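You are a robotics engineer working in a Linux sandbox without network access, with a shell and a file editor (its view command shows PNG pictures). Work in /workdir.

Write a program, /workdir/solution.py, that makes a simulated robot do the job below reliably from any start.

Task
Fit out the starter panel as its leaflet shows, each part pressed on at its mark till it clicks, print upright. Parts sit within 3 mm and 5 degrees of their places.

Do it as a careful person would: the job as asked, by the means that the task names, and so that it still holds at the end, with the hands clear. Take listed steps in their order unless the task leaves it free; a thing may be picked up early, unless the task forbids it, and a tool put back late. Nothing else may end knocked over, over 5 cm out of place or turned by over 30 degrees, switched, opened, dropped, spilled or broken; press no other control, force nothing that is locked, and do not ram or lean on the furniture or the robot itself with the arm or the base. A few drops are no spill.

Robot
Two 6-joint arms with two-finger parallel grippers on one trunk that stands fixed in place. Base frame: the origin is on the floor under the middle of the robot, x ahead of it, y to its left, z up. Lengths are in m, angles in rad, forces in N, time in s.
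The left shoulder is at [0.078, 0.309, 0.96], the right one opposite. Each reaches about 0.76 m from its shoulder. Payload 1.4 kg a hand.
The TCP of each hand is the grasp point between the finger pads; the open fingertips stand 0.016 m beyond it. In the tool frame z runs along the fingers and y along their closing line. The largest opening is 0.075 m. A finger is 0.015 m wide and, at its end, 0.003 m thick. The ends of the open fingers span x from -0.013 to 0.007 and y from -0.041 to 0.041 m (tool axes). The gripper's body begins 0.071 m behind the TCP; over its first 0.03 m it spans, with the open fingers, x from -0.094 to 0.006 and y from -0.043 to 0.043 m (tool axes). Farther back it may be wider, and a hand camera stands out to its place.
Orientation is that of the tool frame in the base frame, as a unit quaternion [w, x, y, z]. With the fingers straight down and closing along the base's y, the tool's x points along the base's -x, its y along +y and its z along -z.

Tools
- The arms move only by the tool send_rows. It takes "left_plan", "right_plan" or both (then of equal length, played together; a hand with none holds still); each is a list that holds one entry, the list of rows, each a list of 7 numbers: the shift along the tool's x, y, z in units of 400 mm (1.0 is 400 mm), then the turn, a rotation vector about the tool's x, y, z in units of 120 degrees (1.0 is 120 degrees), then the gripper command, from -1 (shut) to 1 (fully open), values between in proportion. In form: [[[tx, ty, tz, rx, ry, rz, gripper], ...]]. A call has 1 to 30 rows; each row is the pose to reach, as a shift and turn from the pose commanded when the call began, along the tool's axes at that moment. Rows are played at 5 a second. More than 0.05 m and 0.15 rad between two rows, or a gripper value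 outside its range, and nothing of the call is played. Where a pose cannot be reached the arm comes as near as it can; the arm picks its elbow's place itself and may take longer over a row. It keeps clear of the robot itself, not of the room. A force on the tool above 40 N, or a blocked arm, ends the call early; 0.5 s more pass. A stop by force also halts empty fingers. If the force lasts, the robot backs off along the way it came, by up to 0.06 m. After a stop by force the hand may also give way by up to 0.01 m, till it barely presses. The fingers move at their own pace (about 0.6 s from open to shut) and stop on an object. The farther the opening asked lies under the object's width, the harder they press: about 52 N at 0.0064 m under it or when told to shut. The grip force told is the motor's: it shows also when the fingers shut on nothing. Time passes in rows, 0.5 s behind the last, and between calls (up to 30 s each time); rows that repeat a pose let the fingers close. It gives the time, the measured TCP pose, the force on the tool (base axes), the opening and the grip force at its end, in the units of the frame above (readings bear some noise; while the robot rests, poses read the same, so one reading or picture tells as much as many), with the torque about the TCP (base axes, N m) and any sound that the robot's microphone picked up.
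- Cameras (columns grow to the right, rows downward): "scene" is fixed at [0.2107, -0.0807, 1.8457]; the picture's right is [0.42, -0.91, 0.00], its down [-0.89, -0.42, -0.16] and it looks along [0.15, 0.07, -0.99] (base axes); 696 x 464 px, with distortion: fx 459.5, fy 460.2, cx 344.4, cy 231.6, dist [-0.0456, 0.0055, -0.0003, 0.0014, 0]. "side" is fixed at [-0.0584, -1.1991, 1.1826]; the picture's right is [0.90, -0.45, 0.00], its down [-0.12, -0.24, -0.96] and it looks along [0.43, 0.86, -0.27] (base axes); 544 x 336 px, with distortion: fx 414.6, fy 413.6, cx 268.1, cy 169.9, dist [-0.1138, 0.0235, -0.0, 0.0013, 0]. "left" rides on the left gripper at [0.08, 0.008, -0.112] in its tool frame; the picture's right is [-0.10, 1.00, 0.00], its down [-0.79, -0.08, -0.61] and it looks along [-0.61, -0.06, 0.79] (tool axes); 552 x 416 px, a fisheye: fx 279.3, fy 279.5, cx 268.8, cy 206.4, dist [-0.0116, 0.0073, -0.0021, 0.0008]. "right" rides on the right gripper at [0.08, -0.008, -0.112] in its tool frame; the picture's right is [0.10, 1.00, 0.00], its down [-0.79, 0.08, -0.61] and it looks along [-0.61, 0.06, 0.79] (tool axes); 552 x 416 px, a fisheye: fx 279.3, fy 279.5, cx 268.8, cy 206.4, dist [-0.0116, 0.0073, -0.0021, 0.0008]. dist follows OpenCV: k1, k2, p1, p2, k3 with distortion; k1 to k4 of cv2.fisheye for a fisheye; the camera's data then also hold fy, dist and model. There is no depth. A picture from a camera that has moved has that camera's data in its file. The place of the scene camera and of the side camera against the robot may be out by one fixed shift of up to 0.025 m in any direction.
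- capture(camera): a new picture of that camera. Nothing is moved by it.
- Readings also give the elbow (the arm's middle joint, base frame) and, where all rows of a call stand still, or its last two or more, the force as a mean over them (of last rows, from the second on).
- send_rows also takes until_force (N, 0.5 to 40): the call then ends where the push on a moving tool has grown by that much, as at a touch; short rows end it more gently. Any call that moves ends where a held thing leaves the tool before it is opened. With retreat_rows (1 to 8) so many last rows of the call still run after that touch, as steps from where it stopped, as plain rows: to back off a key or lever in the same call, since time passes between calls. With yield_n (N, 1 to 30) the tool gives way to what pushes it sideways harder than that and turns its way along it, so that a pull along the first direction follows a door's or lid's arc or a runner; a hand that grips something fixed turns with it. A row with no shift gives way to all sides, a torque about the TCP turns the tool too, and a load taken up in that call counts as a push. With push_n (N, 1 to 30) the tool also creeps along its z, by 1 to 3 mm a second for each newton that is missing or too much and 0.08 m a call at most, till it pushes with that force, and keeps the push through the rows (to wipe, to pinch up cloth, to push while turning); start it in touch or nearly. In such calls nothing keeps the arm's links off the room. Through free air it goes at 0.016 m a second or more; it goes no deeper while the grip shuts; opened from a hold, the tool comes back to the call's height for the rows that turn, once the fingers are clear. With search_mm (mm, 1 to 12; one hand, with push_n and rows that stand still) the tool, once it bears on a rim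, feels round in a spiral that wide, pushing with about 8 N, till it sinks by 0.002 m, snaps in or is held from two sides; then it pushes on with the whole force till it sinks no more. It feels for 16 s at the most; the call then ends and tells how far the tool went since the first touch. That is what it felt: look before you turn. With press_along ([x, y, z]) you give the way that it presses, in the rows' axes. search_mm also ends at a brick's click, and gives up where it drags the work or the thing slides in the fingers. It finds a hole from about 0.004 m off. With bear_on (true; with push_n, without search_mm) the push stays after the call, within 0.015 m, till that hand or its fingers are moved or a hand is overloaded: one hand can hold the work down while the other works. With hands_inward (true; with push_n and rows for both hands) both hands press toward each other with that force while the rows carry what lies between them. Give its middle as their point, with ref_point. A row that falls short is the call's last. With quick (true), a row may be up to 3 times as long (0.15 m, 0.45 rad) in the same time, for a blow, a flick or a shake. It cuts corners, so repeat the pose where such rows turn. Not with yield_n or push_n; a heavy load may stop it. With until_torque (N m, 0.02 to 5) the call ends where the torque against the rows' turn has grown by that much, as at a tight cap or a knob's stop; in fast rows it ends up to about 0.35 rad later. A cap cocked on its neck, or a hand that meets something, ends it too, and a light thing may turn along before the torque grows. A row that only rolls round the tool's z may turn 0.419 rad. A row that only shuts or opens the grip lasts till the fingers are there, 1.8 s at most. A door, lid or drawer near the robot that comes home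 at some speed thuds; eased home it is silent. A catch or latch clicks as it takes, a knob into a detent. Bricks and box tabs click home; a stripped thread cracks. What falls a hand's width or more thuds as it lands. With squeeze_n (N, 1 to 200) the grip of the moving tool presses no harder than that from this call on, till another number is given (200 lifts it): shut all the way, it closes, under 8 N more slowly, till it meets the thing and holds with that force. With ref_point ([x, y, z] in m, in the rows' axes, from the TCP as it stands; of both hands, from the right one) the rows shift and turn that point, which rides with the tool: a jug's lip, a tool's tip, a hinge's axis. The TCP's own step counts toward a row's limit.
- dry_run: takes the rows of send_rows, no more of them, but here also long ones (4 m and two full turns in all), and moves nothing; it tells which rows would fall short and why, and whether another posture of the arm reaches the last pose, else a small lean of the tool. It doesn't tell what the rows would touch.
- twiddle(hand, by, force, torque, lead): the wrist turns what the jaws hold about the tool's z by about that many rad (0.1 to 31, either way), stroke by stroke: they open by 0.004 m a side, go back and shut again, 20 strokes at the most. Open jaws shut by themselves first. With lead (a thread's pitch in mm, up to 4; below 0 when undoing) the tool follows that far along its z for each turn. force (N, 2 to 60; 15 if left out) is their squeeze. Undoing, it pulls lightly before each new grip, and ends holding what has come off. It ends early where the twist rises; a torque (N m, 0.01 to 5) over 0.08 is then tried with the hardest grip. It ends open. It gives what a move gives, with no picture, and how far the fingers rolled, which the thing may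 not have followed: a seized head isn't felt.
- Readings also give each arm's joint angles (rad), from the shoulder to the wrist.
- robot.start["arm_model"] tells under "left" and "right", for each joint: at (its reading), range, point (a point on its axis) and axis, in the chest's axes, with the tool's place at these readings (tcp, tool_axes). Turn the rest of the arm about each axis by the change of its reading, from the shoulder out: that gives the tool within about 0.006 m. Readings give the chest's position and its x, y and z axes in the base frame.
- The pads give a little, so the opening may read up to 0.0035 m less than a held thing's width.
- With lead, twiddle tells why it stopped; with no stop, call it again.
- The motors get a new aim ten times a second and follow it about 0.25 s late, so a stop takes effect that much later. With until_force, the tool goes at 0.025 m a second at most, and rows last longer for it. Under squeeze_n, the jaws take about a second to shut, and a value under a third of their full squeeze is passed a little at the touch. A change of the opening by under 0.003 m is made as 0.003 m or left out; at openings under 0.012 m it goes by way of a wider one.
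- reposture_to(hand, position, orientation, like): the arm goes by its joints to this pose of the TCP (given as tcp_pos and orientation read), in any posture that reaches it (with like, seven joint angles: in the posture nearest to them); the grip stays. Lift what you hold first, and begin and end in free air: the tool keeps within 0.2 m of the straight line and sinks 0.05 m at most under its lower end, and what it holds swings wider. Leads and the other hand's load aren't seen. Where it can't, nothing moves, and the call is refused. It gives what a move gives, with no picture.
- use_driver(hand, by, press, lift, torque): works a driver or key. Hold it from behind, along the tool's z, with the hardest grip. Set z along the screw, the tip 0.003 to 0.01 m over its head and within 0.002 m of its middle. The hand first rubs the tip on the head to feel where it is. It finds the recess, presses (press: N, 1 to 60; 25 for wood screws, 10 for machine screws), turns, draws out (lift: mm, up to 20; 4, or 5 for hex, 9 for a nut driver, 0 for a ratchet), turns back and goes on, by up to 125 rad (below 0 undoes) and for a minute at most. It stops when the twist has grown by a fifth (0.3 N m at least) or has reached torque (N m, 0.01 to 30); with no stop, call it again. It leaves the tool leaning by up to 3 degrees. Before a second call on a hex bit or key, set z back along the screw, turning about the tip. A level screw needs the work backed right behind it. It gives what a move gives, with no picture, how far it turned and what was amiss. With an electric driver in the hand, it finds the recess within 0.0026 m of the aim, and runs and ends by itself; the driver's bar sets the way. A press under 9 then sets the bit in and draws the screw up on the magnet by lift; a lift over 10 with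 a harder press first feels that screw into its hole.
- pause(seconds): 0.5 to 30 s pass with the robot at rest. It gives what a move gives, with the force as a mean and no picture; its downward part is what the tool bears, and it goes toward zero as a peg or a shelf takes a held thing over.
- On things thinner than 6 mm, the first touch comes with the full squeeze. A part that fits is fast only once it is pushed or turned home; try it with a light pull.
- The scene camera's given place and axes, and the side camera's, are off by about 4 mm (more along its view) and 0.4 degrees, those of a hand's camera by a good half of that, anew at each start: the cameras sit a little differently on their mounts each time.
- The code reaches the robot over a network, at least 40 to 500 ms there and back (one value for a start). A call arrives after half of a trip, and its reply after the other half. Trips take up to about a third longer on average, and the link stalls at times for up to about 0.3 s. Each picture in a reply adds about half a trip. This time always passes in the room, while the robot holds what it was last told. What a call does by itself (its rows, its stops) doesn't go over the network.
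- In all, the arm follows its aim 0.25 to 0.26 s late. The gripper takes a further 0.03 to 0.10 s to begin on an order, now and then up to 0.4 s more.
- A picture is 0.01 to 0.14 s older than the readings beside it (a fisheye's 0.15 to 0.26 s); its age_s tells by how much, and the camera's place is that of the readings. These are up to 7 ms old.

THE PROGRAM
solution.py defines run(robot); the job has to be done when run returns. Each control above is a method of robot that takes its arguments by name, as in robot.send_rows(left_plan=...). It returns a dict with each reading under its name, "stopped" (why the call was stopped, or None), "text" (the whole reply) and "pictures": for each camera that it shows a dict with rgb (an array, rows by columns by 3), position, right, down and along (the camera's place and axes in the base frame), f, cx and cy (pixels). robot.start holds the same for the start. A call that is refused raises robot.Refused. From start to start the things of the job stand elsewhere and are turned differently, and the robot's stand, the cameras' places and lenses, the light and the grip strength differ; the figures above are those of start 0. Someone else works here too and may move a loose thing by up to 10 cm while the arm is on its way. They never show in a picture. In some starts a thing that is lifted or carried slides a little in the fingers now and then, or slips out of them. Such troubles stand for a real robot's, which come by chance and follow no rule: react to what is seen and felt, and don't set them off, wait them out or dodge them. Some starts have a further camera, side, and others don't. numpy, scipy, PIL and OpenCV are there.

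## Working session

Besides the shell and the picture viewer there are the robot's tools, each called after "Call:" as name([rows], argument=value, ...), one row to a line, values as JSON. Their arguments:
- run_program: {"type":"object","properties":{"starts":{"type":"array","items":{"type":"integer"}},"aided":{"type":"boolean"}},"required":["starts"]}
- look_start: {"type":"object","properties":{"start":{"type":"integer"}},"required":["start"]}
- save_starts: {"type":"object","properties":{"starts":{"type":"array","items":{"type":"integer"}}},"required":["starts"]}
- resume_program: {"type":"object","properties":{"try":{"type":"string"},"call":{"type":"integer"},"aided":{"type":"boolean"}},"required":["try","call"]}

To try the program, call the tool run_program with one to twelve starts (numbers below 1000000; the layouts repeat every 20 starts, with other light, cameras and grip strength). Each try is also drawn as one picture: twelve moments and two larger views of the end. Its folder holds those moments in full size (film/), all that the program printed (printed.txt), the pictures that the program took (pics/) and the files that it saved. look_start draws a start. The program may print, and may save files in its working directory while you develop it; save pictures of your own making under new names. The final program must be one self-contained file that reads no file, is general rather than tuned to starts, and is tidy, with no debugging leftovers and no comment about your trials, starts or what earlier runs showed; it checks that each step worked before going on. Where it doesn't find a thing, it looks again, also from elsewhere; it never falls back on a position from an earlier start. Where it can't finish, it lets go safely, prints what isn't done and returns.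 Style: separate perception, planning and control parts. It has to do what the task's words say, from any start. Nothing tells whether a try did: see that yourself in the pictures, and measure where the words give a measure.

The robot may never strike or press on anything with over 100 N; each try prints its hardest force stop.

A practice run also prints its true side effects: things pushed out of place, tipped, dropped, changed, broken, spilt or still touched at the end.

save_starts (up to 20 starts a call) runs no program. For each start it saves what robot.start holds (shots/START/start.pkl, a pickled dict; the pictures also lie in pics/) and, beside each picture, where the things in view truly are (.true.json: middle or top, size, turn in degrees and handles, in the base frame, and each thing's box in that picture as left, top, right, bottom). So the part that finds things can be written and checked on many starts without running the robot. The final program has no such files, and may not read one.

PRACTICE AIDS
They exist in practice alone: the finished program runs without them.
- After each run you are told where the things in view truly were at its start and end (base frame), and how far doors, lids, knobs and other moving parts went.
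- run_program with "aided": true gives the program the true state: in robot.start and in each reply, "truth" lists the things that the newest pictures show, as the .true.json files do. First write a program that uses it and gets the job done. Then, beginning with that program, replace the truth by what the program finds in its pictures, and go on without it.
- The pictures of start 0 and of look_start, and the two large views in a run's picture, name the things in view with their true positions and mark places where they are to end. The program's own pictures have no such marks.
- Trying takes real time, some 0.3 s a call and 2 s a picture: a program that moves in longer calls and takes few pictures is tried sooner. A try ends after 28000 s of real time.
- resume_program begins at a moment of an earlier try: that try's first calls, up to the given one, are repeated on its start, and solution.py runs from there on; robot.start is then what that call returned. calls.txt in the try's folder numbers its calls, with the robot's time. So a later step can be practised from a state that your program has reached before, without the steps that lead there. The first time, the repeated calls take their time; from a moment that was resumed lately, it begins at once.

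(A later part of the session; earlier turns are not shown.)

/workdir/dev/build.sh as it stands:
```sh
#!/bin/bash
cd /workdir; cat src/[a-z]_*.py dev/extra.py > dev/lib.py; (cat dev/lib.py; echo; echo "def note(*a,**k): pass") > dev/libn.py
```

```bash
cd /workdir && cat src/g_scene.py src/f_calibration.py src/c_kit.py
```

```text
# =============================================================================
# Perception: what is known to be where
# =============================================================================

WHOLE_TABLE = np.array([(-0.53, -0.27), (0.53, 0.29)])
UNSURVEYED = Body(Shape([box("unknown", 1100, 560, (-17, 85))], spacing=1), pose())
LEAFLET_ROOM = Body(Shape([box("unknown", 700, (0, 250), (-30, 310))], spacing=1), pose(about(X, -30), (0, 0.13, 0)))


class Scene:
    """The parts and the leaflet, as the pictures so far show them."""

    KNOCK = np.diag([6 * MM] * 3 + [0.012] * 3) ** 2

    def __init__(self):
        self.parts, self.leaflet = [], None

    @property
    def loose(self):
        return [part for part in self.parts if not part.step]

    @property
    def fitted(self):
        return [part for part in self.parts if part.step]

    @property
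    def missing(self):
        """One kind for each part whose place isn't known."""
        wanted = collections.Counter(step.kind for step in STEPS)
        return list((wanted - collections.Counter(part.kind for part in self.parts)).elements())

    @property
    def open_steps(self):
        return [step for step in STEPS if not self.fitted_for(step)]

    def fitted_for(self, step):
        return next((part for part in self.parts if part.step is step), None)

    def obstacles(self, *without):
        """Fitted parts count as being right on their seats, which is truer than any picture shows them."""
        return [PANEL, self.leaflet or LEAFLET_ROOM] + [
            Body(part.shape, part.step.seat) if part.step else part for part in self.parts if part not in without]

    def backdrop(self, *without):
        return [PANEL, BOARD, TABLE] + [part for part in self.parts if part not in without]

    def register(self, view, doubt):
        """Correct a view's pose by the panel and the board in it; gives the fit, and whether it holds."""
        for covariance, least in ((doubt, 0.42), (doubt + self.KNOCK, 0.52)):
            fit = Fit([view], [PANEL, BOARD], [TABLE] + self.parts, view.T, covariance)
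            view.match = fit.match
            if fit.match > least:
                view.T = inverse(fit.G) @ view.T
                break
        view.cast = colour_cast(view, self.backdrop())
        return fit, fit.match > least

    def confirm(self, views, part, doubt=1.0):
        """Whether views show a part about where it is thought to be; if so, its pose is brought up to date.
        Its paint counts for little, since the hand may shade it."""
        trial, farther = copy.copy(part), copy.copy(part)
        merit = verify(views, trial, self.backdrop(part), doubt, 0.15)
        if merit < 0.62 and not part.step:
            other = verify(views, farther, self.backdrop(part), 3 * doubt, 0.15) - 0.06
            merit, trial = (other, farther) if other > merit else (merit, trial)
        note("      confirm", part.kind.name, "%.2f" % merit, "moved %.1f %.1f" % tuple(np.array(apart(part.T @ shift(part.shape.middle), trial.T @ shift(part.shape.middle))) * (1000, 1)))
        if merit > 0.4:
            part.T = trial.T
            orient(best_views(views, part, 6), part, nearby(part, self.backdrop()))
        return merit > 0.4

    def shown(self, view, part):
        """The share of a part that lies in a view and isn't behind other things."""
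        rays = unit(0.7 * part.corners + 0.3 * part.middle - view.eye)
        return (view.sees(part.corners) & (cast([part] + self.backdrop(part), view.eye, rays, True)[2] == 0)).mean()

    def plain_in(self, view, part):
        """Whether a view is near enough to a part, and free enough of other things, to tell if it is there."""
        return vantage(view, part.middle) > 4 and self.shown(view, part) > 0.8

    def strays(self, view, point):
        """The loose parts near a point that a view ought to show and doesn't."""
        return [part for part in self.loose if part.distance(point) < 0.18 and self.plain_in(view, part)
                and verify([view], copy.copy(part), self.backdrop(part), 1.0, 0.15) < 0.27]

    def track_load(self, view, tool, part):
        """Fit a held part, which may have slid between the pads, most likely downwards; tells whether it shows there."""
        others, pad = nearby(part, self.backdrop()), tool @ shift(PAD)
        ways = np.pad([np.cross(LINE_OF_SIGHT, Y), LINE_OF_SIGHT, tool[2, :3] * (1, 0, 1)], ((0, 0), (0, 3))).T * MM
        fits = [Fit([view], [part], others, pad, (ways * np.square(slides)) @ ways.T + np.diag([0, 0.6 * MM, 0, 0.012, swing, 0.012]) ** 2)
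                for *slides, swing in ((1.2, 0.5, 0, 0.012), (1.2, 0.5, 6, 0.012), (8, 4, 6, 0.25))]
        fit = fits[np.argmax([fit.match - handicap for fit, handicap in zip(fits, (0, 0.05, 0.2))])]
        note("      load", ["%.2f" % f.match for f in fits], fit.twist * 1000)
        if fit.match > 0.3:
            part.T = fit.G @ part.T
        return fit.match > 0.3

    def revise(self, views, area, least=0.58):
        """Forget the loose parts that new views don't bear out, and search an area for the missing ones: first as
        parts are laid out, then as they may have fallen, for which the views have to bear them out that well."""
        for part in self.loose:
            if sum(self.plain_in(view, part) for view in views) >= 2 and not self.confirm(views, part):
                self.parts.remove(part)
        for search in [(min(least, 0.47), usual_attitudes)] * 2 + [(least, lambda kind: ATTITUDES, (0, 0.008, 0.015, 0.038))]:
            if self.missing:
                self.parts += find_parts(views, self.missing, self.backdrop() + [self.leaflet] * bool(self.leaflet), *area, *search)

    def leave_behind(self, change):
        """The board has moved, so that all that isn't on it seems to have moved by this change."""
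        for body in self.loose + [self.leaflet] * bool(self.leaflet):
            if overhang(body.middle).max() > 0:
                body.T = change @ body.T


# =============================================================================
# Perception: where the panel is, and where the arms truly are
# =============================================================================

def camera_pose(picture):
    return pose(turn(rotvec(np.c_[picture["right"], picture["down"], picture["along"]])), picture["position"])


def contrast_maps(rgb, usable, cell):
    """Local contrast in brightness and in warmth of colour, for a map with cells of this size."""
    level = np.log(rgb.astype(np.float32) + 15)
    usable = usable.astype(np.float32)
    maps = []
    for values, reach in ((0.6 * level.mean(2), 0.02), (level[..., 0] - level[..., 2], 0.05)):
        mean = cv2.GaussianBlur(values * usable, (0, 0), reach / cell)
        mean /= cv2.GaussianBlur(usable, (0, 0), reach / cell) + 1e-6
        maps.append(np.clip(values - mean, -0.3, 0.3) * usable)
    return np.dstack(maps)


def search_panel(view, reach, heights, yaws, cell):
    """The pose at which the panel on its board matches a view best, by the pattern seen from above."""
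    def grid(half):
        return np.dstack(np.meshgrid(np.arange(-half, half + 1), np.arange(-half, half + 1), [0])) * cell

    half, slack = int(0.42 / cell), int(reach / cell)
    eye = 100 * Z
    paints = cast([PANEL, BOARD, TABLE], eye, unit(grid(half).reshape(-1, 3) - eye))[1]
    pattern = PAINT_RGB[paints].reshape(2 * half + 1, -1, 3)
    pattern = contrast_maps(pattern, np.ones(pattern.shape[:2]), cell)
    best = (0.0, pose())
    for height in heights:
        pixels = view.project(grid(half + slack) + height * Z).astype(np.float32)
        usable = lookup(view.usable, pixels)
        seen = contrast_maps(cv2.remap(cv2.blur(view.rgb, (3, 3)), pixels, None, cv2.INTER_LINEAR), usable, cell)
        for yaw in yaws:
            turned = cv2.warpAffine(pattern, cv2.getRotationMatrix2D((half, half), -float(yaw), 1), pattern.shape[:2])
            _, score, _, place = cv2.minMaxLoc(cv2.matchTemplate(seen, turned, cv2.TM_CCORR) / (turned ** 2).sum())
            if score > best[0]:
                best = (score, pose(about(Z, yaw), (*(np.array(place) - slack) * cell, height)))
    return best[1]


def find_fingertips(views, mount):
    """Where the open fingers' tips are in the camera's frame: they are dark in all of the views."""
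    view = views[0]
    silhouette = np.percentile([v.rgb.max(2) for v in views], 85, axis=0)
    pixels = []
    for tip in Calibration.FINGERTIPS:
        u, v = view.project(apply(view.T @ inverse(mount), tip)).round().astype(int)
        window = cv2.resize(silhouette[v - 20:v + 20, u - 20:u + 20], None, fx=4, fy=4)
        _, labels = cv2.connectedComponents((window < np.percentile(window, [3, 70]).mean()).astype(np.uint8))
        rows, columns = np.nonzero(labels == np.bincount(labels[-1], minlength=2)[1:].argmax() + 1)
        end = rows < rows.min() + 16
        pixels.append((np.array([columns[end].mean(), rows[end].mean()]) - 81.5) / 4 + (u, v))
    to_tool = mount[:3, :3] @ view.T[:3, :3].T
    rays = view.rays(pixels) @ to_tool.T
    rays /= rays[:, 2:]
    tips = mount[:3, 3] + rays * np.ptp(Calibration.FINGERTIPS[:, 1]) / np.ptp(rays[:, 1])
    if np.abs(tips - Calibration.FINGERTIPS).max() < 9 * MM:
        return apply(inverse(mount), tips)
    return None


class Calibration:
    """Learns from sightings of the panel how an arm's joint readings place its hand in the world.

    The unknowns, six of each: the robot's place, the joints' zeros, the camera's seat on the hand, the
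    joints' sag under weight and their play."""

    USUAL = np.r_[np.zeros(18), 0.0007, 0.0007, 0.0005, 0.01, 0.009, 0.01, 0.0018, 0.0005, 0.0005, 0.0018, 0.0018, 0.0015]
    SIGMA = np.r_[0.02, 0.02, 0.02, 0.005, 0.008, 0.02, 0.015, 0.012, 0.012, 0.04, 0.03, 0.045, [0.003] * 3, [0.005] * 3,
                  1e-4, 4e-4, 6e-4, 0.004, 0.004, 0.004, [0.001] * 6]
    NOISE = np.diag([0.6 * MM] * 3 + [0.003] * 3) ** 2
    FINGERTIPS = np.array([(5, -39, 15.5), (5, 39, 15.5)]) * MM

    def __init__(self, kinematics, base, mount):
        self.kinematics, self.first_base, self.first_mount = kinematics, base, mount
        self.base, self.mount = base, mount
        self.values, self.covariance = self.prior = self.USUAL, np.diag(self.SIGMA ** 2)
        self.sightings, self.fingertips = [], None

    def _loads(self, q, drift, pressing=0):
        torques = self.kinematics.weight_torques(q) - pressing
        resting = np.tanh(torques / 0.08)
        return torques, resting - (1 - np.abs(resting)) * drift

    def true_angles(self, q, drift=0, pressing=0):
        """`drift` tells for each joint (-1 to 1) which way it last moved, `pressing` its torque on what the hand touches."""
        torques, play = self._loads(q, drift, pressing)
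        return q + self.values[6:12] + self.values[18:24] * torques + self.values[24:] * play

    def tool(self, q, drift=0, pressing=0):
        return self.base @ self.kinematics.forward(self.true_angles(q, drift, pressing))

    def jacobian(self, q, point):
        """As the kinematics', in the world's axes."""
        return np.kron(np.eye(2), self.base[:3, :3]) @ self.kinematics.jacobian(self.true_angles(q), point)

    def joints(self, T):
        """The readings at which the tool has these poses in the world."""
        q = self.kinematics.backward(inverse(self.base) @ T)
        return 2 * q - self.true_angles(q)

    def _sensitivity(self, q, drift):
        """Camera poses for a batch of readings, and their twists (own axes) for a change of each unknown."""
        cameras = self.tool(q, drift) @ self.mount
        to_camera = np.zeros((len(q), 6, 6))
        to_camera[:, :3, :3] = to_camera[:, 3:, 3:] = np.swapaxes(cameras[:, :3, :3], 1, 2)
        by_base = np.tile(np.eye(6), (len(q), 1, 1))
        by_mount = by_base.copy()
        by_base[:, :3, 3:] = np.cross(cameras[:, None, :3, 3], np.eye(3))
        by_joint = to_camera @ self.jacobian(q, self.mount[:3, 3])
        torques, play = self._loads(q, drift)
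        return cameras, np.concatenate(
            [to_camera @ by_base, by_joint, by_mount, by_joint * torques[:, None], by_joint * play[:, None]], 2)

    def doubt(self, q):
        """Covariance of the camera's pose at these readings, as a twist in its own axes."""
        slopes = self._sensitivity(q[None], 0)[1][0]
        return slopes @ self.covariance @ slopes.T + self.NOISE

    def learn(self, q, drift, camera, information):
        """Take in one measured camera pose, with what the picture told about it."""
        self.sightings.append((q, drift, camera, np.linalg.solve(np.eye(6) + information @ self.NOISE, information)))
        self.solve()

    def loosen(self, distance):
        """Allow for the board, which lies loose, having shifted by about that far since the last sighting."""
        leeway = np.r_[distance, distance, 0, 0, 0, 3 * distance, [0.0007] * 6, np.zeros(18)]
        self.values, self.covariance = self.prior = self.values, self.covariance + np.diag(leeway ** 2)
        self.sightings, self.fingertips = [], None

    def relocate(self, base):
        """Start anew from this rough place of the robot in the world."""
        self.first_base, self.base = inverse(from_twist(self.values[:6])) @ base, base
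        self.loosen(6 * MM)

    def solve(self):
        usual, firmness = self.prior[0], np.linalg.inv(self.prior[1])
        q, drift, seen, weights = (np.array(column) for column in zip(*self.sightings))
        for round_ in range(4):
            cameras, slopes = self._sensitivity(q, drift)
            errors = np.linalg.inv(cameras) @ seen
            errors = np.c_[errors[:, :3, 3], rotvec(errors[:, :3, :3])]
            misfit = np.einsum("ni,nij,nj->n", errors, weights, errors) * (round_ > 0)
            weighted = np.swapaxes(slopes, 1, 2) @ (weights / (1 + misfit / 12)[:, None, None])
            normal = (weighted @ slopes).sum(0) + firmness
            pull = np.einsum("nij,nj->i", weighted, errors) - firmness @ (self.values - usual)
            if self.fingertips is not None:
                for tip, due in zip(self.fingertips, apply(inverse(self.mount), self.FINGERTIPS)):
                    slope = np.c_[np.eye(3), np.cross(tip, np.eye(3))] / (0.5 * MM)
                    normal[12:18, 12:18] += slope.T @ slope
                    pull[12:18] += slope.T @ (due - tip) / (0.5 * MM)
            self.covariance = np.linalg.inv(normal)
            self.values = self.values + self.covariance @ pull
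            self.base = from_twist(self.values[:6]) @ self.first_base
            self.mount = self.first_mount @ from_twist(self.values[12:18])


# =============================================================================
# The kit.  The world frame is the panel's: the origin in the middle of the plate's
# face, x to the right along the rails, y towards the leaflet, z up.  A part's frame
# is the same when it sits upright, with the origin under its middle.
# =============================================================================

RAIL_Y, RAIL_SEAT, FIXED_STOP = 72, 0.4, (-94.4, -84.8)
BOARD_Z, TABLE_Z = -7.8 * MM, -16.8 * MM
SIDES = (-1, 1)


class Kind:
    """A kind of part; a symmetric one has no print and is the same when turned half round about its z."""

    def __init__(self, name, solids, patches=(), words=()):
        self.name, self.shape, self.symmetric = name, Shape(solids, patches), not words
        self.printed = Shape(solids, list(patches) + list(words))
        self.weight = 12500 * sum(np.diff(bounds, axis=0).prod() for _, bounds in solids)


class Part(Body):
    """One part.  `step` is the step that it has been fitted for, `facing` sums up the evidence that its pose has the
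    print the right way round, `fumbled` lists the tool poses (in its frame) of holds that came to nothing, and
    `visited` the poses it has been taken from."""

    def __init__(self, kind, T):
        super().__init__(kind.shape, T)
        self.kind, self.step, self.facing, self.fumbled, self.visited = kind, None, 0.0, [], []

    @property
    def print_known(self):
        return self.kind.symmetric or self.facing > 2


def rail_body(paint, width, length, height):
    """A housing on two feet that straddle the rail."""
    return [box(paint, width, length, (6.5, height))] + [
        box(paint, width, (side * 18, side * length / 2), (0, 6.5)) for side in SIDES]


def wire_holes(places, length, height, size):
    return [box("ink", around(x, size), (side * length / 2, side * (length / 2 - 1)), around(height, size))
            for x in places for side in SIDES]


def breaker(name, poles, toggle):
    width = 17.65 * len(poles)
    return Kind(name,
                rail_body("white", width, 80, 46) + [
                    box("white", width, 44.6, (46, 67.2)), box(toggle, width - 5.3, (-14.9, -7.3), (67.2, 73.8))],
                wire_holes(poles, 80, 34.5, 7.5) + [box("black", around(x, 10), (-17, 0.9), (66, 67.2)) for x in poles],
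                [box("grey", 13, (12.5, 16), (66, 67.2))])


def terminal(paint, label):
    return Kind(paint + " terminal", rail_body(paint, 11.8, 49.8, 35.8) + [box(paint, 11.8, 17.8, (35.8, 42.1))],
                [box(label, 9.6, 12.6, (41, 42.1))])


WIDE_BREAKER = breaker("wide breaker", (-17.7, 0, 17.7), "red")
NARROW_BREAKER = breaker("narrow breaker", (0,), "black")
TIMER = Kind("timer",
             rail_body("navy", 21.8, 80, 45.8) + [
                 box("navy", 21.8, 44.6, (45.8, 66.9)), box("white", 13.5, around(7.5, 13), (66.9, 70.2))],
             wire_holes((-5, 5), 80, 36, 6), [box("grey", 17, (-14.5, -10), (66, 66.9))])
CONTACTOR = Kind("contactor",
                 rail_body("black", 44.8, 76, 29.9) + [
                     box("light", 44.8, 76, (29.9, 53.9)), box("light", 44.8, 45.9, (53.9, 74)),
                     box("blue", 24, 17.5, (74, 78.8))],
                 wire_holes((-16.6, -5.5, 5.5, 16.6), 76, 43, 6),
                 [box("slate", around(x, 7), (16, 20.3), (73, 74)) for x in (-15.4, -5.1, 5.1, 15.4)]
                 + [box("slate", x, (-18.8, -14.3), (73, 74)) for x in ((-16, 4), (6, 9), (11.3, 15.8))])
OVERLOAD = Kind("overload relay",
                rail_body("slate", 44.8, 72, 47.7) + [
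                    box("light", 44.8, 42, (47.7, 70)), box("blue", around(-11, 12), around(3, 12), (70, 72.8)),
                    box("red", around(6.7, 7), around(7.6, 7), (70, 72.8)),
                    box("blue", around(15.4, 7), around(7.6, 7), (70, 72.8))],
                words=[box("slate", 33, (-14.5, -10.5), (69, 70))])
SOCKET = Kind("relay socket", rail_body("black", 26.9, 58, 19.8) + [box("black", 26.9, 32, (19.8, 29.9))],
              [box("slot", around(side * 6.5, 2.6), 21, (29, 29.9)) for side in SIDES])
CONTACT_BLOCK = Kind("contact block", [box("black", 43.9, 46, (0, 23.8)), box("black", 43.9, 19.8, (23.8, 32.3))],
                     [box("white", 35, 12.7, (31, 32.3))])
RELAY = Kind("orange relay", [box("orange", 20.4, 26.6, (9.9, 41)), box("black", 20.4, 26.6, (6.2, 9.9)),
                              box("unknown", 13.4, 20, (0, 6.2))])
GREY_TERMINAL, BLUE_TERMINAL = terminal("grey", "white"), terminal("blue", "white")
GREEN_TERMINAL = terminal("green", "yellow")
END_STOP = Kind("end stop", rail_body("black", 9.5, 47.8, 32.4), [box("light", 4.6, 4.6, (32, 32.4))])
COVER = Kind("duct cover", [box("duct", 190, 29.6, (8.4, 10))] + [
    box("duct", 190, (side * 12.8, side * 14.8), (0, 8.4)) for side in SIDES])


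# A step of the leaflet: the part's kind and place, the height over that place at which it meets the rim of
# what it goes on, and the earlier step whose part that is, if any.
Step = collections.namedtuple("Step", "kind seat rim base")


def rail_steps(y, *places):
    return [Step(kind, shift(np.array([x, y, RAIL_SEAT]) * MM), 6.9 * MM, None) for kind, x in places]


def step_on(base_kind, kind, height, rim):
    base = next(step for step in STEPS if step.kind is base_kind)
    return Step(kind, base.seat @ shift(height * MM * Z), rim * MM, base)


STEPS = rail_steps(RAIL_Y, (WIDE_BREAKER, -57.8), (NARROW_BREAKER, -22.0), (NARROW_BREAKER, -3.8), (TIMER, 16.7),
                   (SOCKET, 41.8), (END_STOP, 60.7))
STEPS += rail_steps(-RAIL_Y, (CONTACTOR, -61.8), (OVERLOAD, -16.2), (GREY_TERMINAL, 12.9), (GREY_TERMINAL, 25.5),
                    (GREY_TERMINAL, 38.1), (BLUE_TERMINAL, 50.7), (GREEN_TERMINAL, 63.3), (END_STOP, 74.6))
STEPS += [step_on(CONTACTOR, CONTACT_BLOCK, 74, 4.8), step_on(SOCKET, RELAY, 23.8, 6.1),
          Step(COVER, shift(21.6 * MM * Z), 8.4 * MM, None)]

MARKS = {1: (-84.1, -31.1, -13.0, 5.3, 28.0, 55.6, 65.6), -1: (-84.0, -38.9, 6.7, 19.4, 31.9, 44.5, 57.2, 69.6, 79.7)}


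def panel_shape():
    """The plate with its printed marks, two rails with their fixed stops, and the toothed duct."""
    solids = [box("steel", 219, 251.2, (-3, 0)), box("unknown", 207, 239, (-30, -0.5)), box("slate", 190, 24.6, (0, 1.5))]
    patches, lines = [], []
    for side in SIDES:
        y, marks = side * RAIL_Y, MARKS[side]
        solids += [box("steel", 200, around(y, 26.4), (0, 0.9)), box("black", FIXED_STOP, around(y, 47.5), (1, 33.2)),
                   box("slate", 190, (side * 11, side * 12.3), (0, 6.5)),
                   box("unknown", 190, (side * 11, side * 12.3), (6.5, 30))]
        patches += [box("ink", around(-62.1 + 25 * k, 13.7), around(y, 5), (0.5, 0.9)) for k in range(6)]
        for edge in SIDES:
            solids += [box("steel", 200, (y + edge * 12.4, y + edge * 13.2), (0, 6.3)),
                       box("steel", 200, (y + edge * 12.4, y + edge * 17.3), (6.3, 7.3))]
            lines += [((marks[0], y + edge * 41.7, 0), (marks[-1], y + edge * 41.7, 0))]
            lines += [((x, y + edge * 20, 0), (x, y + edge * 40, 0)) for x in marks]
    return Shape(solids, patches, lines, spacing=5 * MM)


PANEL = Body(panel_shape(), pose())
BOARD = Body(Shape([box("wood", 740, (-195, 135), (-16.8, -7.8))], spacing=12 * MM), pose())
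TABLE = Body(Shape([box("table", 3000, 3000, (-60, -16.8))], spacing=1), pose())
LEAFLET = Shape([box("paper", 420, (0, 2), (0, 297)), box("unknown", 330, (2, 110), (0, 200))], spacing=12 * MM)
HALF_TURN = pose(about(Z, 180))
ATTITUDES = [np.eye(3)] + [about(axis, angle) for axis in (Y, X) for angle in (90, -90)] + [about(X, 180)]
```

```bash
cd /workdir && cat src/d_robot.py src/h_planning.py
```

```text
# =============================================================================
# The robot's kinematics and hull, in its own base frame.  All take batches.
# =============================================================================

JOINT_LOW = np.array([-2.583, -1.536, 0.5, -1.536, 0.035, -2.059])
JOINT_HIGH = np.array([3.019, 2.059, 2.9, 1.536, 3.107, 2.059])
JOINT_STIFFNESS = np.array([80.0, 80, 80, 10, 10, 10])
PARKED = np.array([-0.6, 0.05, 1.6, 1.3, 1.57, 0.0])
FULL_GAP = 0.075
SHOULDER_BEAM = Shape([box("black", (-80, 160), 900, (830, 885))], spacing=1)


def spin(axis, angles):
    """Rotations about the x (0), y (1) or z (2) axis."""
    R = np.zeros(np.shape(angles) + (3, 3))
    a, b = (axis + 1) % 3, (axis + 2) % 3
    R[..., axis, axis] = 1
    R[..., a, a] = R[..., b, b] = np.cos(angles)
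    R[..., b, a] = np.sin(angles)
    R[..., a, b] = -R[..., b, a]
    return R


class Kinematics:
    """A yaw joint, three pitch joints, a side swing and a roll."""

    OFFSET, UPPER_ARM, FOREARM, FOREARM_BEND, WRIST = 0.02, 0.264, 0.25224, 0.24017, 0.074
    TCP = np.array([0.044, 0, 0.1664])

    def __init__(self, hand):
        self.sign = 1 if hand == "right" else -1
        self.foot = np.array([0.06, -0.3 * self.sign, 0.96])

    def chain(self, q):
        """The tool's pose, and a point on the axis and the axis of each joint."""
        q = np.moveaxis(np.asarray(q, float), -1, 0)
        yaw = spin(2, self.sign * q[0])
        shoulder = self.foot + self.OFFSET * yaw[..., 0]
        elbow = shoulder + self.UPPER_ARM * (yaw @ spin(1, q[1]))[..., 2]
        wrist = elbow + self.FOREARM * (yaw @ spin(1, q[1] + q[2] - self.FOREARM_BEND))[..., 2]
        pitched = yaw @ spin(1, q[1] + q[2] + q[3])
        swing = wrist + self.WRIST * pitched[..., 2]
        R = pitched @ spin(0, self.sign * (q[4] - np.pi / 2)) @ spin(2, self.sign * q[5])
        T = np.zeros(R.shape[:-2] + (4, 4))
        T[..., :3, :3], T[..., :3, 3], T[..., 3, 3] = R, swing + R @ self.TCP, 1
        points = np.stack([self.foot + 0 * shoulder, shoulder, elbow, wrist, swing, swing], -2)
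        axes = np.stack([self.sign * yaw[..., 2]] + [yaw[..., 1]] * 3
                        + [self.sign * pitched[..., 0], self.sign * R[..., 2]], -2)
        return T, points, axes

    def forward(self, q):
        return self.chain(q)[0]

    def backward(self, T):
        """Joint angles for tool poses; they lie outside the joints' ranges where a pose is out of reach."""
        R = T[..., :3, :3]
        x, y, z = np.moveaxis(T[..., :3, 3] - R @ self.TCP - self.foot, -1, 0)
        yaw = np.arctan2(y, x)
        R = spin(2, -yaw) @ R
        pitch = np.arctan2(R[..., 0, 2], R[..., 2, 2]) % (2 * np.pi)
        swing = np.arcsin(np.clip(-R[..., 1, 2], -1, 1))
        roll = np.arctan2(R[..., 1, 0], R[..., 1, 1])
        out, up = np.hypot(x, y) - self.OFFSET - self.WRIST * np.sin(pitch), z - self.WRIST * np.cos(pitch)
        a, b = self.UPPER_ARM, self.FOREARM
        bend = np.arccos(np.clip((out ** 2 + up ** 2 - a ** 2 - b ** 2) / (2 * a * b), -1, 1))
        lean = np.arctan2(out, up) - np.arctan2(b * np.sin(bend), a + b * np.cos(bend))
        elbow = bend + self.FOREARM_BEND
        return np.stack([self.sign * yaw, lean, elbow, pitch - lean - elbow,
                         np.pi / 2 + self.sign * swing, self.sign * roll], -1)

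    def jacobian(self, q, point):
        """Velocity of a point (given in the tool frame) and the tool's spin, for each joint."""
        T, points, axes = self.chain(q)
        lever = (T[..., :3, :3] @ point + T[..., :3, 3])[..., None, :] - points
        return np.swapaxes(np.concatenate([np.cross(axes, lever), axes], -1), -1, -2)

    def refine(self, q, tcp, elbow):
        """The angles near q that put the TCP and the elbow at these places."""
        T, points, axes = self.chain(q)
        slopes = np.r_[self.jacobian(q, np.zeros(3))[:3], np.cross(axes, points[2] - points).T * (np.arange(6) < 2)]
        error = np.r_[tcp - T[:3, 3], elbow - points[2]]
        return q + np.clip(np.linalg.solve(slopes.T @ slopes + 0.02 * np.eye(6), slopes.T @ error), -0.0015, 0.0015)

    def weight_torques(self, q):
        """Roughly the torque (N m) that the arm's own weight puts on each joint."""
        T, points, axes = self.chain(q)
        hand = T[..., :3, :3] @ (-0.044, 0, -0.09) + T[..., :3, 3]
        torques = 0
        for place, weight, joints in ((hand, 10, 6), (points[..., 3, :], 13, 3), (points[..., 2, :], 12, 2)):
            torques = torques - weight * np.cross(axes, place[..., None, :] - points)[..., 2] * (np.arange(6) < joints)
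        return torques

    def link_spheres(self, q):
        """Centres and radii of spheres round the wrist and the forearm."""
        _, points, axes = self.chain(q)
        elbow, wrist, swing = (points[..., k, :] for k in (2, 3, 4))
        centres = [swing - 0.04 * self.sign * axes[..., 4, :], wrist, 0.75 * wrist + 0.25 * elbow, (wrist + elbow) / 2]
        return np.stack(centres, -2), np.array([0.04, 0.045, 0.045, 0.045])


def joint_slack(q):
    """How far (rad) the joints are from the nearest end of their ranges; the roll, which needs less, counts thrice."""
    return (np.minimum(q - JOINT_LOW, JOINT_HIGH - q) * (1, 1, 1, 1, 1, 3)).min(-1)


# A finger in sections, from its tip up: tool z, its span in tool x and its thickness (mm); and its convex hull.
FINGER_SECTIONS = np.array([(16, -5, 6, 3), (-11, -31, 6, 6.4), (-32, -52, 6, 15.5), (-46, -94, 6, 22), (-64, -94, 6, 24)])
FINGER_HULL = np.array([(16, -6, 7, 3), (-46, -94, 7, 20), (-64, -94, 7, 24)])


def finger_section(z):
    return [np.interp(-z, -FINGER_HULL[:, 0], FINGER_HULL[:, k]) for k in (1, 2, 3)]


def finger_corners(side, gap):
    """The corners of each stretch of one finger, in the tool frame."""
    rings = np.array([[(x, side * (gap / MM / 2 + y), z) for x in (back, front) for y in (0, thickness)]
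                      for z, back, front, thickness in FINGER_SECTIONS]) * MM
    return [np.vstack(pair) for pair in zip(rings, rings[1:])]


def hand_spheres():
    """Spheres that fill the shut hand: centres, radii, and the finger (-1, 1, or 0 for none) each moves with."""
    spheres = [(x, y, -74, 13, 0) for x in (-83, -57, -31, -5) for y in (-33, -11, 11, 33)]
    spheres += [(-44, 0, z, 34, 0) for z in (-110, -138, -166)] + [(84, 0, -117, 22, 0), (35, 0, -112, 10, 0)]
    for z in (14.5, 9, 2, -6, -15, -26, -38, -53):
        back, front, thickness = finger_section(z)
        radius = thickness / 2
        count = int(np.ceil((front - back - thickness) / max(7, 1.3 * radius))) + 1
        spheres += [(x, side * radius, z, radius, side)
                    for x in np.linspace(back + 1.4 * radius, front - radius, count) for side in SIDES]
    spheres = np.array(spheres, float)
    return spheres[:, :3] * MM, spheres[:, 3] * MM, spheres[:, 4]


HAND_CENTRES, HAND_RADII, HAND_SIDES = hand_spheres()
FINGER_EDGES = np.array([(x * MM, side, z * MM) for z in range(16, -46, -4) for x in finger_section(z)[:2] for side in SIDES])


# =============================================================================
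# Planning: room for the hand, ways through the air, viewpoints and grasps
# =============================================================================

PAD = np.array([0.5, 0, 10]) * MM
PAD_POINTS = np.array([(x, 0, z) for z in (15, 12, 9, 6, 3, 0) for x in np.linspace(max(z - 19, -10), 5, 4)]) * MM
HAND_MARGINS = HAND_RADII + 0.04 * np.maximum(np.linalg.norm(HAND_CENTRES - PAD, axis=1) - 0.01, 0)
BEAM_MARGINS = HAND_RADII + np.where(HAND_CENTRES[:, 0] > 0.02, 5 * MM, 15 * MM)
HAND_CAMERA = np.array([0.08, 0, -0.112])
LINE_OF_SIGHT = unit(PAD - HAND_CAMERA)


def carry(T, points):
    """Points of a frame as the world sees them, for a batch of that frame's poses."""
    return points @ np.swapaxes(T[..., :3, :3], -1, -2) + T[..., None, :3, 3]


def hand_centres(tools, gaps):
    return carry(tools, HAND_CENTRES + np.multiply.outer(gaps, HAND_SIDES[:, None] * Y / 2))


def finger_edges(tools, gaps):
    """Points along the edges of the fingers' inner faces."""
    return carry(tools, FINGER_EDGES * (1, 0, 1) + np.multiply.outer(gaps, FINGER_EDGES * Y / 2))


def room(centres, radii, bodies, enough=0.03):
    """For each set of spheres, the least distance to the bodies, counted up to `enough`."""
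    least = np.full(centres.shape[:-1], enough)
    points, radii, flat = centres.reshape(-1, 3), np.broadcast_to(radii, least.shape).ravel(), least.reshape(-1)
    bottoms = points[:, 2] - radii - enough
    for body in bodies:
        corners = body.corners
        low, high = corners.min(0), corners.max(0)
        near = np.flatnonzero(bottoms < high[2])
        for k in (0, 1):
            near = near[np.abs(points[near, k] - (low[k] + high[k]) / 2) - radii[near] < enough + (high[k] - low[k]) / 2]
        if len(near):
            flat[near] = np.minimum(flat[near], body.distance(points[near]) - radii[near])
    return least.min(-1)


class Space:
    """What one arm has to keep clear of."""

    def __init__(self, calibration, obstacles):
        self.calibration, self.obstacles = calibration, obstacles

    def spheres(self, q, gaps):
        """The arm's spheres in the world, their radii, and their room from the robot's own body."""
        kinematics = self.calibration.kinematics
        links, radii = kinematics.link_spheres(q)
        nominal = kinematics.forward(q)
        centres = np.concatenate([hand_centres(nominal, gaps), links], 1)
        own = room(centres, np.r_[BEAM_MARGINS, radii + 5 * MM], [Body(SHOULDER_BEAM, pose())])
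        return carry(self.calibration.tool(q) @ np.linalg.inv(nominal), centres), np.r_[HAND_MARGINS, radii], own

    def clearance(self, q, gap, load=None):
        """Room round the arm, and round a load (a body in the tool frame), for a batch of readings."""
        centres, radii, own = self.spheres(q, gap)
        if load is not None:
            points = apply(load.T, load.shape.edge_points[::3])
            centres = np.concatenate([centres, carry(self.calibration.tool(q), points)], 1)
            radii = np.r_[radii, np.zeros(len(points))]
        return np.minimum(own + 0.01, room(centres, radii, self.obstacles + [BOARD, TABLE], 0.04))

    def raised(self, q, height):
        """Readings that have the hand higher and drawn in a little, turned as little as may be."""
        weights = np.array([1, 1, 1, 0.1, 0.1, 0.1])[:, None]
        for _ in range(3):
            jacobian = self.calibration.kinematics.jacobian(q, PAD) * weights
            stiff = 1e-3 + 3e-4 / np.maximum(np.minimum(q - JOINT_LOW, JOINT_HIGH - q), 0.01) ** 2
            step = np.linalg.solve(jacobian.T @ jacobian + np.diag(stiff), jacobian[2] * height / 3)
            q = np.clip(q + step, JOINT_LOW + 0.05, JOINT_HIGH - 0.05)
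        return q

    def route(self, start, goal, gap, load=None):
        """Waypoints of a short way with room to spare, or None."""
        def tips(q):
            return carry(self.calibration.kinematics.forward(q), np.array([PAD, (0.08, 0, -0.11), (-0.09, 0, -0.06)]))

        def shortfall(points):
            q = np.vstack([np.linspace(a, b, int(np.abs(b - a).max() / 0.04) + 2) for a, b in zip(points, points[1:])])
            away = np.linalg.norm(tips(q)[:, None] - tips(ends), axis=-1).max(-1)
            wanted = np.minimum((at_ends - 2 * MM + 0.15 * away).min(1), 0.028)
            clearance = self.clearance(q, gap, load)
            return (wanted - clearance).max(), clearance.min()

        ends = np.array([start, goal])
        at_ends = self.clearance(ends, gap, load)
        ups, downs = ([self.raised(q, height) for height in (0.03, 0.07, 0.12, 0.2)] for q in ends)
        ways = [[]] + [[q] for q in ups + downs] + [[a, b] for a in ups for b in downs]
        random = np.random.default_rng(0)
        detours = []
        for _ in range(60):
            a, b = ups[random.integers(3)], downs[random.integers(3)]
            middle = self.raised(a + random.random(6) * (b - a) + random.normal(0, 0.3, 6), 0.05)
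            detours += [[a, middle, b], [middle]]
        best = (np.inf, None)
        for group in (ways, detours):
            for way in sorted(group, key=lambda way: np.abs(np.diff([start, *way, goal], axis=0)).max(1).sum()):
                lack, least = shortfall([start, *way, goal])
                if lack <= 0:
                    return [*way, goal]
                if lack < best[0] and least > min(at_ends.min(), 0.012) - 4 * MM:
                    best = (lack, [*way, goal])
        return best[1]

    def viewpoints(self, point, distance, gap=FULL_GAP):
        """Readings from which the camera sees a point clear of the fingers, and the lines of sight."""
        sight = unit(np.array([-0.22, 0, 1]))
        T = np.tile(np.eye(4), (len(VIEW_TURNS), 1, 1))
        T[:, :3, :3] = VIEW_TURNS
        T[:, :3, 3] = point - VIEW_TURNS @ (distance * sight + self.calibration.mount[:3, 3])
        q = self.calibration.joints(T)
        keep = np.flatnonzero(joint_slack(q) > 0.08)
        if len(keep):
            keep = keep[self.clearance(q[keep], gap) > 0.025]
        return q[keep], VIEW_TURNS[keep] @ sight


VIEW_TURNS = np.array([about(Z, heading) @ about(X, 180 - lean) @ about(Z, roll)
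                       for lean in (0, 15, 30, 45) for heading in range(0, 360, 30 if lean else 360)
                       for roll in range(0, 360, 30)])


# Joints stick and then slip by at least a certain step, and end that step with some scatter.
LEAST_STEPS = np.array([1.5, 9, 8, 4, 5, 4]) * 0.001
STEP_SCATTER = np.array([1.3, 3, 4, 2.5, 1.7, 1.7]) * 0.001
JOINT_SETS = np.array(list(itertools.product((0, 1), repeat=6)))
SHOULDER, LIGHT_JOINTS = np.eye(6)[1], np.array([1, 0, 0, 1, 1, 0])
PLAIN_WEIGHTS = np.diag([1, 1, 1, 0.04, 0.04, 0.04])


def plan_nudge(jacobian, error):
    """The joint steps that best make up a small error; the fewer joints move, the less it scatters."""
    steps = np.linalg.pinv(jacobian * JOINT_SETS[:, None]) @ error * JOINT_SETS
    steps = np.sign(steps) * np.clip(np.abs(steps), LEAST_STEPS, 0.05)
    misses = ((error - steps @ jacobian.T) ** 2).sum(1) + 0.6 * JOINT_SETS @ ((STEP_SCATTER * jacobian) ** 2).sum(0)
    return steps[misses.argmin()]


def sliding_weights(jacobian, height, levers):
    """Weights for a twist that count how far a point ends off sideways when the shoulder has made up its height."""
    weights = np.diag([1.0, 1, height, *levers])
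    weights[:2, 2] = -jacobian[:2, 1] / jacobian[2, 1]
    return weights


class Grasps:
    """All the ways to pinch one kind of part: tool poses in its frame, widths, and how poor each hold is."""

    def __init__(self, shape):
        self.shape = shape
        self.lo, self.hi = shape.lo[:shape.solids], shape.hi[:shape.solids]
        volumes = (self.hi - self.lo).prod(1)
        self.balance = volumes @ (self.lo + self.hi) / 2 / volumes.sum()
        found, spacing = [], min(3 * MM, shape.size.min() / 6)
        for axis in range(3):
            first = np.roll(np.eye(3), axis - 1, 0)
            turns = np.array([about(np.eye(3)[axis], angle) @ first @ about(Z, flip)
                              for angle in np.arange(0, 360, 7.5 if axis == 1 else 15) for flip in (0, 180)])
            tried = []
            for index in np.flatnonzero(volumes > 0.22 * volumes.max()):
                unserved = turns
                for inset in (9.5 * MM, 4.5 * MM):
                    served = np.zeros(len(unserved), bool)
                    for place in self._pad_places(index, axis, inset):
                        if len(unserved) and all(np.abs(place - other).max() > spacing for other in tried):
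                            tried.append(place)
                            found.append(self._pinch(axis, place, unserved))
                            served |= np.isfinite(found[-1][2])
                    unserved = unserved[~served | (axis == 1) & (unserved[:, 2, 2] < -0.75)]
        T, width, cost = (np.concatenate(column) for column in zip(*found))
        self.T, self.width, self.cost = (column[np.isfinite(cost)] for column in (T, width, cost))

    def _pad_places(self, index, axis, inset):
        """Spots on a box's faces across an axis: in their middle, as near to each side as a fingertip gets when
        the part lies on that side, and on the rims of a narrow face, where a finger is clear of the next part."""
        low, high = self.lo[index], self.hi[index]
        spots = [[(a + b) / 2, a + inset, b - inset] + [a, b] * int(b - a < 13 * MM) for a, b in zip(low, high)]
        spots[axis] = [0]
        return map(np.array, itertools.product(*spots))

    def _pinch(self, axis, place, turns):
        plane = [k for k in range(3) if k != axis]
        T = np.array([pose(R, place - R @ PAD) for R in turns])
        pads = carry(T, PAD_POINTS)[:, :, None, plane]
        covered = ((pads > self.lo[:, plane]) & (pads < self.hi[:, plane])).all(3)
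        upper = np.where(covered, self.hi[:, axis], -1).max(2)
        lower = np.where(covered, self.lo[:, axis], 1).min(2)
        top, bottom = upper.max(1, keepdims=True), lower.min(1, keepdims=True)
        contact = ((upper > top - MM) & (lower < bottom + MM)).mean(1)
        T[:, axis, 3] = (top + bottom)[:, 0] / 2
        width = (top - bottom)[:, 0]
        clear = room(hand_centres(T, width + 16 * MM), HAND_MARGINS, [Body(self.shape, pose())], 8 * MM)
        x, _, z = np.moveaxis(carry(np.linalg.inv(T), self.shape.corners) - HAND_CAMERA, -1, 0)
        unseen = (np.abs(np.arctan2(-x, z) - 0.45) > 0.48).mean(1)
        cost = (1.5 * (1 - contact) + 15 * np.linalg.norm((place - self.balance)[plane]) + 2 * np.exp(-clear / (2 * MM))
                + 4 * unseen * (self.shape.radius > 0.08))
        return T, width, np.where((contact > 0.3) & (clear > 0.9 * MM) & (width > 5 * MM) & (width < 60 * MM), cost, np.inf)


@functools.lru_cache(maxsize=None)
def grasps_of(kind):
    return Grasps(kind.shape)
```

```bash
cd /workdir && cat dev/mk.sh; ls dev tmp | head -150; cat dev/y0.py 2>/dev/null | head -150
```

```text
#!/bin/bash
cd /workdir; bash dev/build.sh; (echo "import os; os.environ['OPENBLAS_NUM_THREADS']='1'"; cat dev/lib.py; for f in "$@"; do cat dev/$f.py; done) > solution.py; python -m py_compile solution.py
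dev:
base0.py
build.sh
data.py
e1.py
e2.py
e3.py
extra.py
final.py
lib.py
libn.py
mk.sh
mont.py
r0.py
show.py
x0.py
x1.py
x2.py
x3.py
x4.py
y0.py
y1.py
z1.py
z2.py

tmp:
a.png
att.pkl
b.png
b1.py
ba_009_start20.pkl
ba_009_start21.pkl
ba_009_start22.pkl
ba_009_start23.pkl
ba_009_start25.pkl
ba_009_start27.pkl
ba_009_start30.pkl
ba_009_start32.pkl
ba_009_start34.pkl
ba_009_start37.pkl
beam.py
cache_at_022_start61.pkl
cache_at_022_start62.pkl
cache_at_022_start64.pkl
cache_at_022_start66.pkl
cache_at_022_start67.pkl
cache_at_022_start69.pkl
cache_at_022_start70.pkl
cache_at_022_start72.pkl
cache_at_022_start76.pkl
cache_at_022_start83.pkl
cache_at_022_start85.pkl
cache_at_022_start88.pkl
cache_at_025_start120.pkl
cache_at_025_start136.pkl
cache_mv_022_start61.pkl
cache_mv_022_start62.pkl
cache_mv_022_start64.pkl
cache_mv_022_start66.pkl
cache_mv_022_start67.pkl
cache_mv_022_start69.pkl
cache_mv_022_start70.pkl
cache_mv_022_start72.pkl
cache_mv_022_start76.pkl
cache_mv_022_start83.pkl
cache_mv_022_start85.pkl
cache_mv_022_start88.pkl
cache_mv_025_start120.pkl
cache_mv_025_start136.pkl
cal.py
cov.py
d1.py
d2.py
d3.py
d4.py
d5.py
d6.py
d7.py
d8.py
d9.py
dims.py
dims2.py
dims3.py
e1.py
e2.py
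e20.py
e21.py
e22.py
e23.py
e24.py
e2o.py
e3.py
e4.py
ed.py
ends023.png
exp.py
f1.py
f2.py
f2a.txt
f2b.txt
f3.py
f3_0.pkl
f3_1.pkl
f4.py
f5.py
f6.py
f7.py
f8.py
f9.py
fin.py
fin2.py
g_20.pkl
g_4.pkl
g_41.pkl
g_42.pkl
g_44.pkl
g_45.pkl
g_46.pkl
g_47.pkl
g_48.pkl
g_49.pkl
g_50.pkl
g_51.pkl
g_52.pkl
g_53.pkl
g_finding_half.py
gt.pkl
held.pkl
ins.py
j1.py
j2.py
j3.py
j4.py
j5.py
j6.py
j7.py
j8.py
j9.py
jd.pkl
k1.py
k10.py
k2.py
k3.py
k4.py
k5.py
k6.py
k7.py
k8.py
k9.py
kin.py

# ---- dev
import pickle,time,sys,builtins
np.set_printoptions(suppress=True,linewidth=200,precision=1)
cv2.setNumThreads(1)
OUT=open('out.txt','w'); LOGF=[open('log00.pkl','wb')]; CUR={}; N=[0]; CELL=[None]; T0=time.time(); SB=[0]
CAP_MIN=125; CAP_CALLS=2300; CAP_SB=6; ONLY=None; GO_ON=True; HOOK=lambda c,i:0
RNG=np.random.default_rng()
class Cap(BaseException): pass
class Skip(BaseException): pass
def print(*a,file=None,**k):
    if file: builtins.print(*a,file=file,**k)
def flush():
    if LOGF[-1].tell()>30e6: LOGF.append(open('log%02d.pkl'%len(LOGF),'wb'))
    if CUR: pickle.dump(dict(CUR),LOGF[-1]); LOGF[-1].flush(); CUR.clear()
def note(*a,end='\n',look=None,move=None,setback=0,**k):
    if a: print(*a,file=OUT,flush=True,end=end)
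    CUR.update(k)
    if setback:
        SB[0]+=1
        if SB[0]>CAP_SB: raise Skip()
    if look:
        c,v=look; a=c.arm; CELL[0]=c
        CUR.update(T=v.T,tool=a.tool,q=a.q,drift=a.drift,gap=a.gap,torques=a.torques,match=v.match,parts=[(p.kind.name,p.T,bool(p.step),p.facing) for p in c.scene.parts],load=c.scene.parts.index(c.load) if c.load else None,leaflet=c.scene.leaflet and c.scene.leaflet.T,
                   cal={h:(x.values,x.base,x.mount) for h,x in c.calibrations.items()})
        if c.scene.parts or v.match<.45: note('    #%d m%.2f e%.1f'%(N[0],v.match,1000*np.linalg.norm(apply(v.T,[0,0,.15])-apply(CUR['before'],[0,0,.15]))),end='')
    if move:
        s,m=move; s=[x is s for x in STEPS].index(True); CUR['step']=s
        note('STEP',s,m.part.kind.name,m.hold.hand,'press' if m.pressing else 'down','cost %.1f'%m.cost,'at',m.part.middle*1000,'up',m.part.T[2,:3],'z',(m.part.T@m.hold.reach)[:3,2],'pad',apply(m.hold.grasp,PAD)*1000,'y',m.hold.grasp[:3,1],'#',N[0],'cpu %.0f'%time.process_time(),'min %.0f'%((time.time()-T0)/60))
class Rec:
    def __init__(s,r): s.r=r; s.start=r.start; s.Refused=r.Refused
    def __getattr__(s,n):
        def f(**k):
            if N[0]>CAP_CALLS or time.time()-T0>60*CAP_MIN: raise Cap()
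            flush(); N[0]+=1; rep=getattr(s.r,n)(**k); r=dict(rep); r.pop('text',0)
            if n=='capture':
                p=dict(r['pictures'][k['camera']]); p['rgb']=cv2.imencode('.jpg',np.asarray(p['rgb']),[1,97,cv2.IMWRITE_JPEG_SAMPLING_FACTOR,0x111111])[1]; r['pictures']=p
            CUR.update(n=N[0],kind=n,rep=r,cam=k.get('camera'),held=CELL[0] and CELL[0].load and CELL[0].load.kind.name,tq=CELL[0] and CELL[0].arm.torques)
            odd={x:rep[x] for x in rep if x not in s.start and x!='truth' and 'mean' not in x and 'allow' not in x and 'stop' not in x}
            if n!='capture' and (odd or rep.get('stopped')): note('   !!',N[0],odd,rep.get('stopped'))
            return rep
        return f
def run(robot):
    import traceback
    CUR.update(n=0,kind='start',rep={k:v for k,v in robot.start.items() if k!='pictures'}); res=''
    try:
        cell=Workcell(Rec(robot)); cell.start_up(); note('MISSING',[k.name for k in cell.scene.missing])
        skipped=[]
        for _ in range(34):
            todo=[i for i,s in enumerate(STEPS) if not cell.scene.fitted_for(s) and i not in skipped and (not ONLY or i in ONLY) and not (s.base and not cell.scene.fitted_for(s.base))]
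            if not todo: break
            i=todo[0]; step=STEPS[i]
            SB[0]=0; HOOK(cell,i)
            try: ok=do_step(cell,step)
            except Skip: ok=False
            except Exception:
                note(traceback.format_exc()); ok=False; res+='E'
                if res.count('E')>1: raise
            res+=('<' if not cell.scene.fitted_for(step) else '.' if not SB[0] else str(SB[0])) if ok else 'F'
            if not ok:
                note('FAILED',i); skipped.append(i)
                if not GO_ON: break
        finish(cell,step)
    except Cap: note('CAP'); res+=' cap'
    except Exception: note(traceback.format_exc()); res+=' exc'
    finally: flush(); note('END calls',N[0],'cpu %.0f'%time.process_time()); builtins.print(res,N[0],'calls %.0f min'%((time.time()-T0)/60))
```

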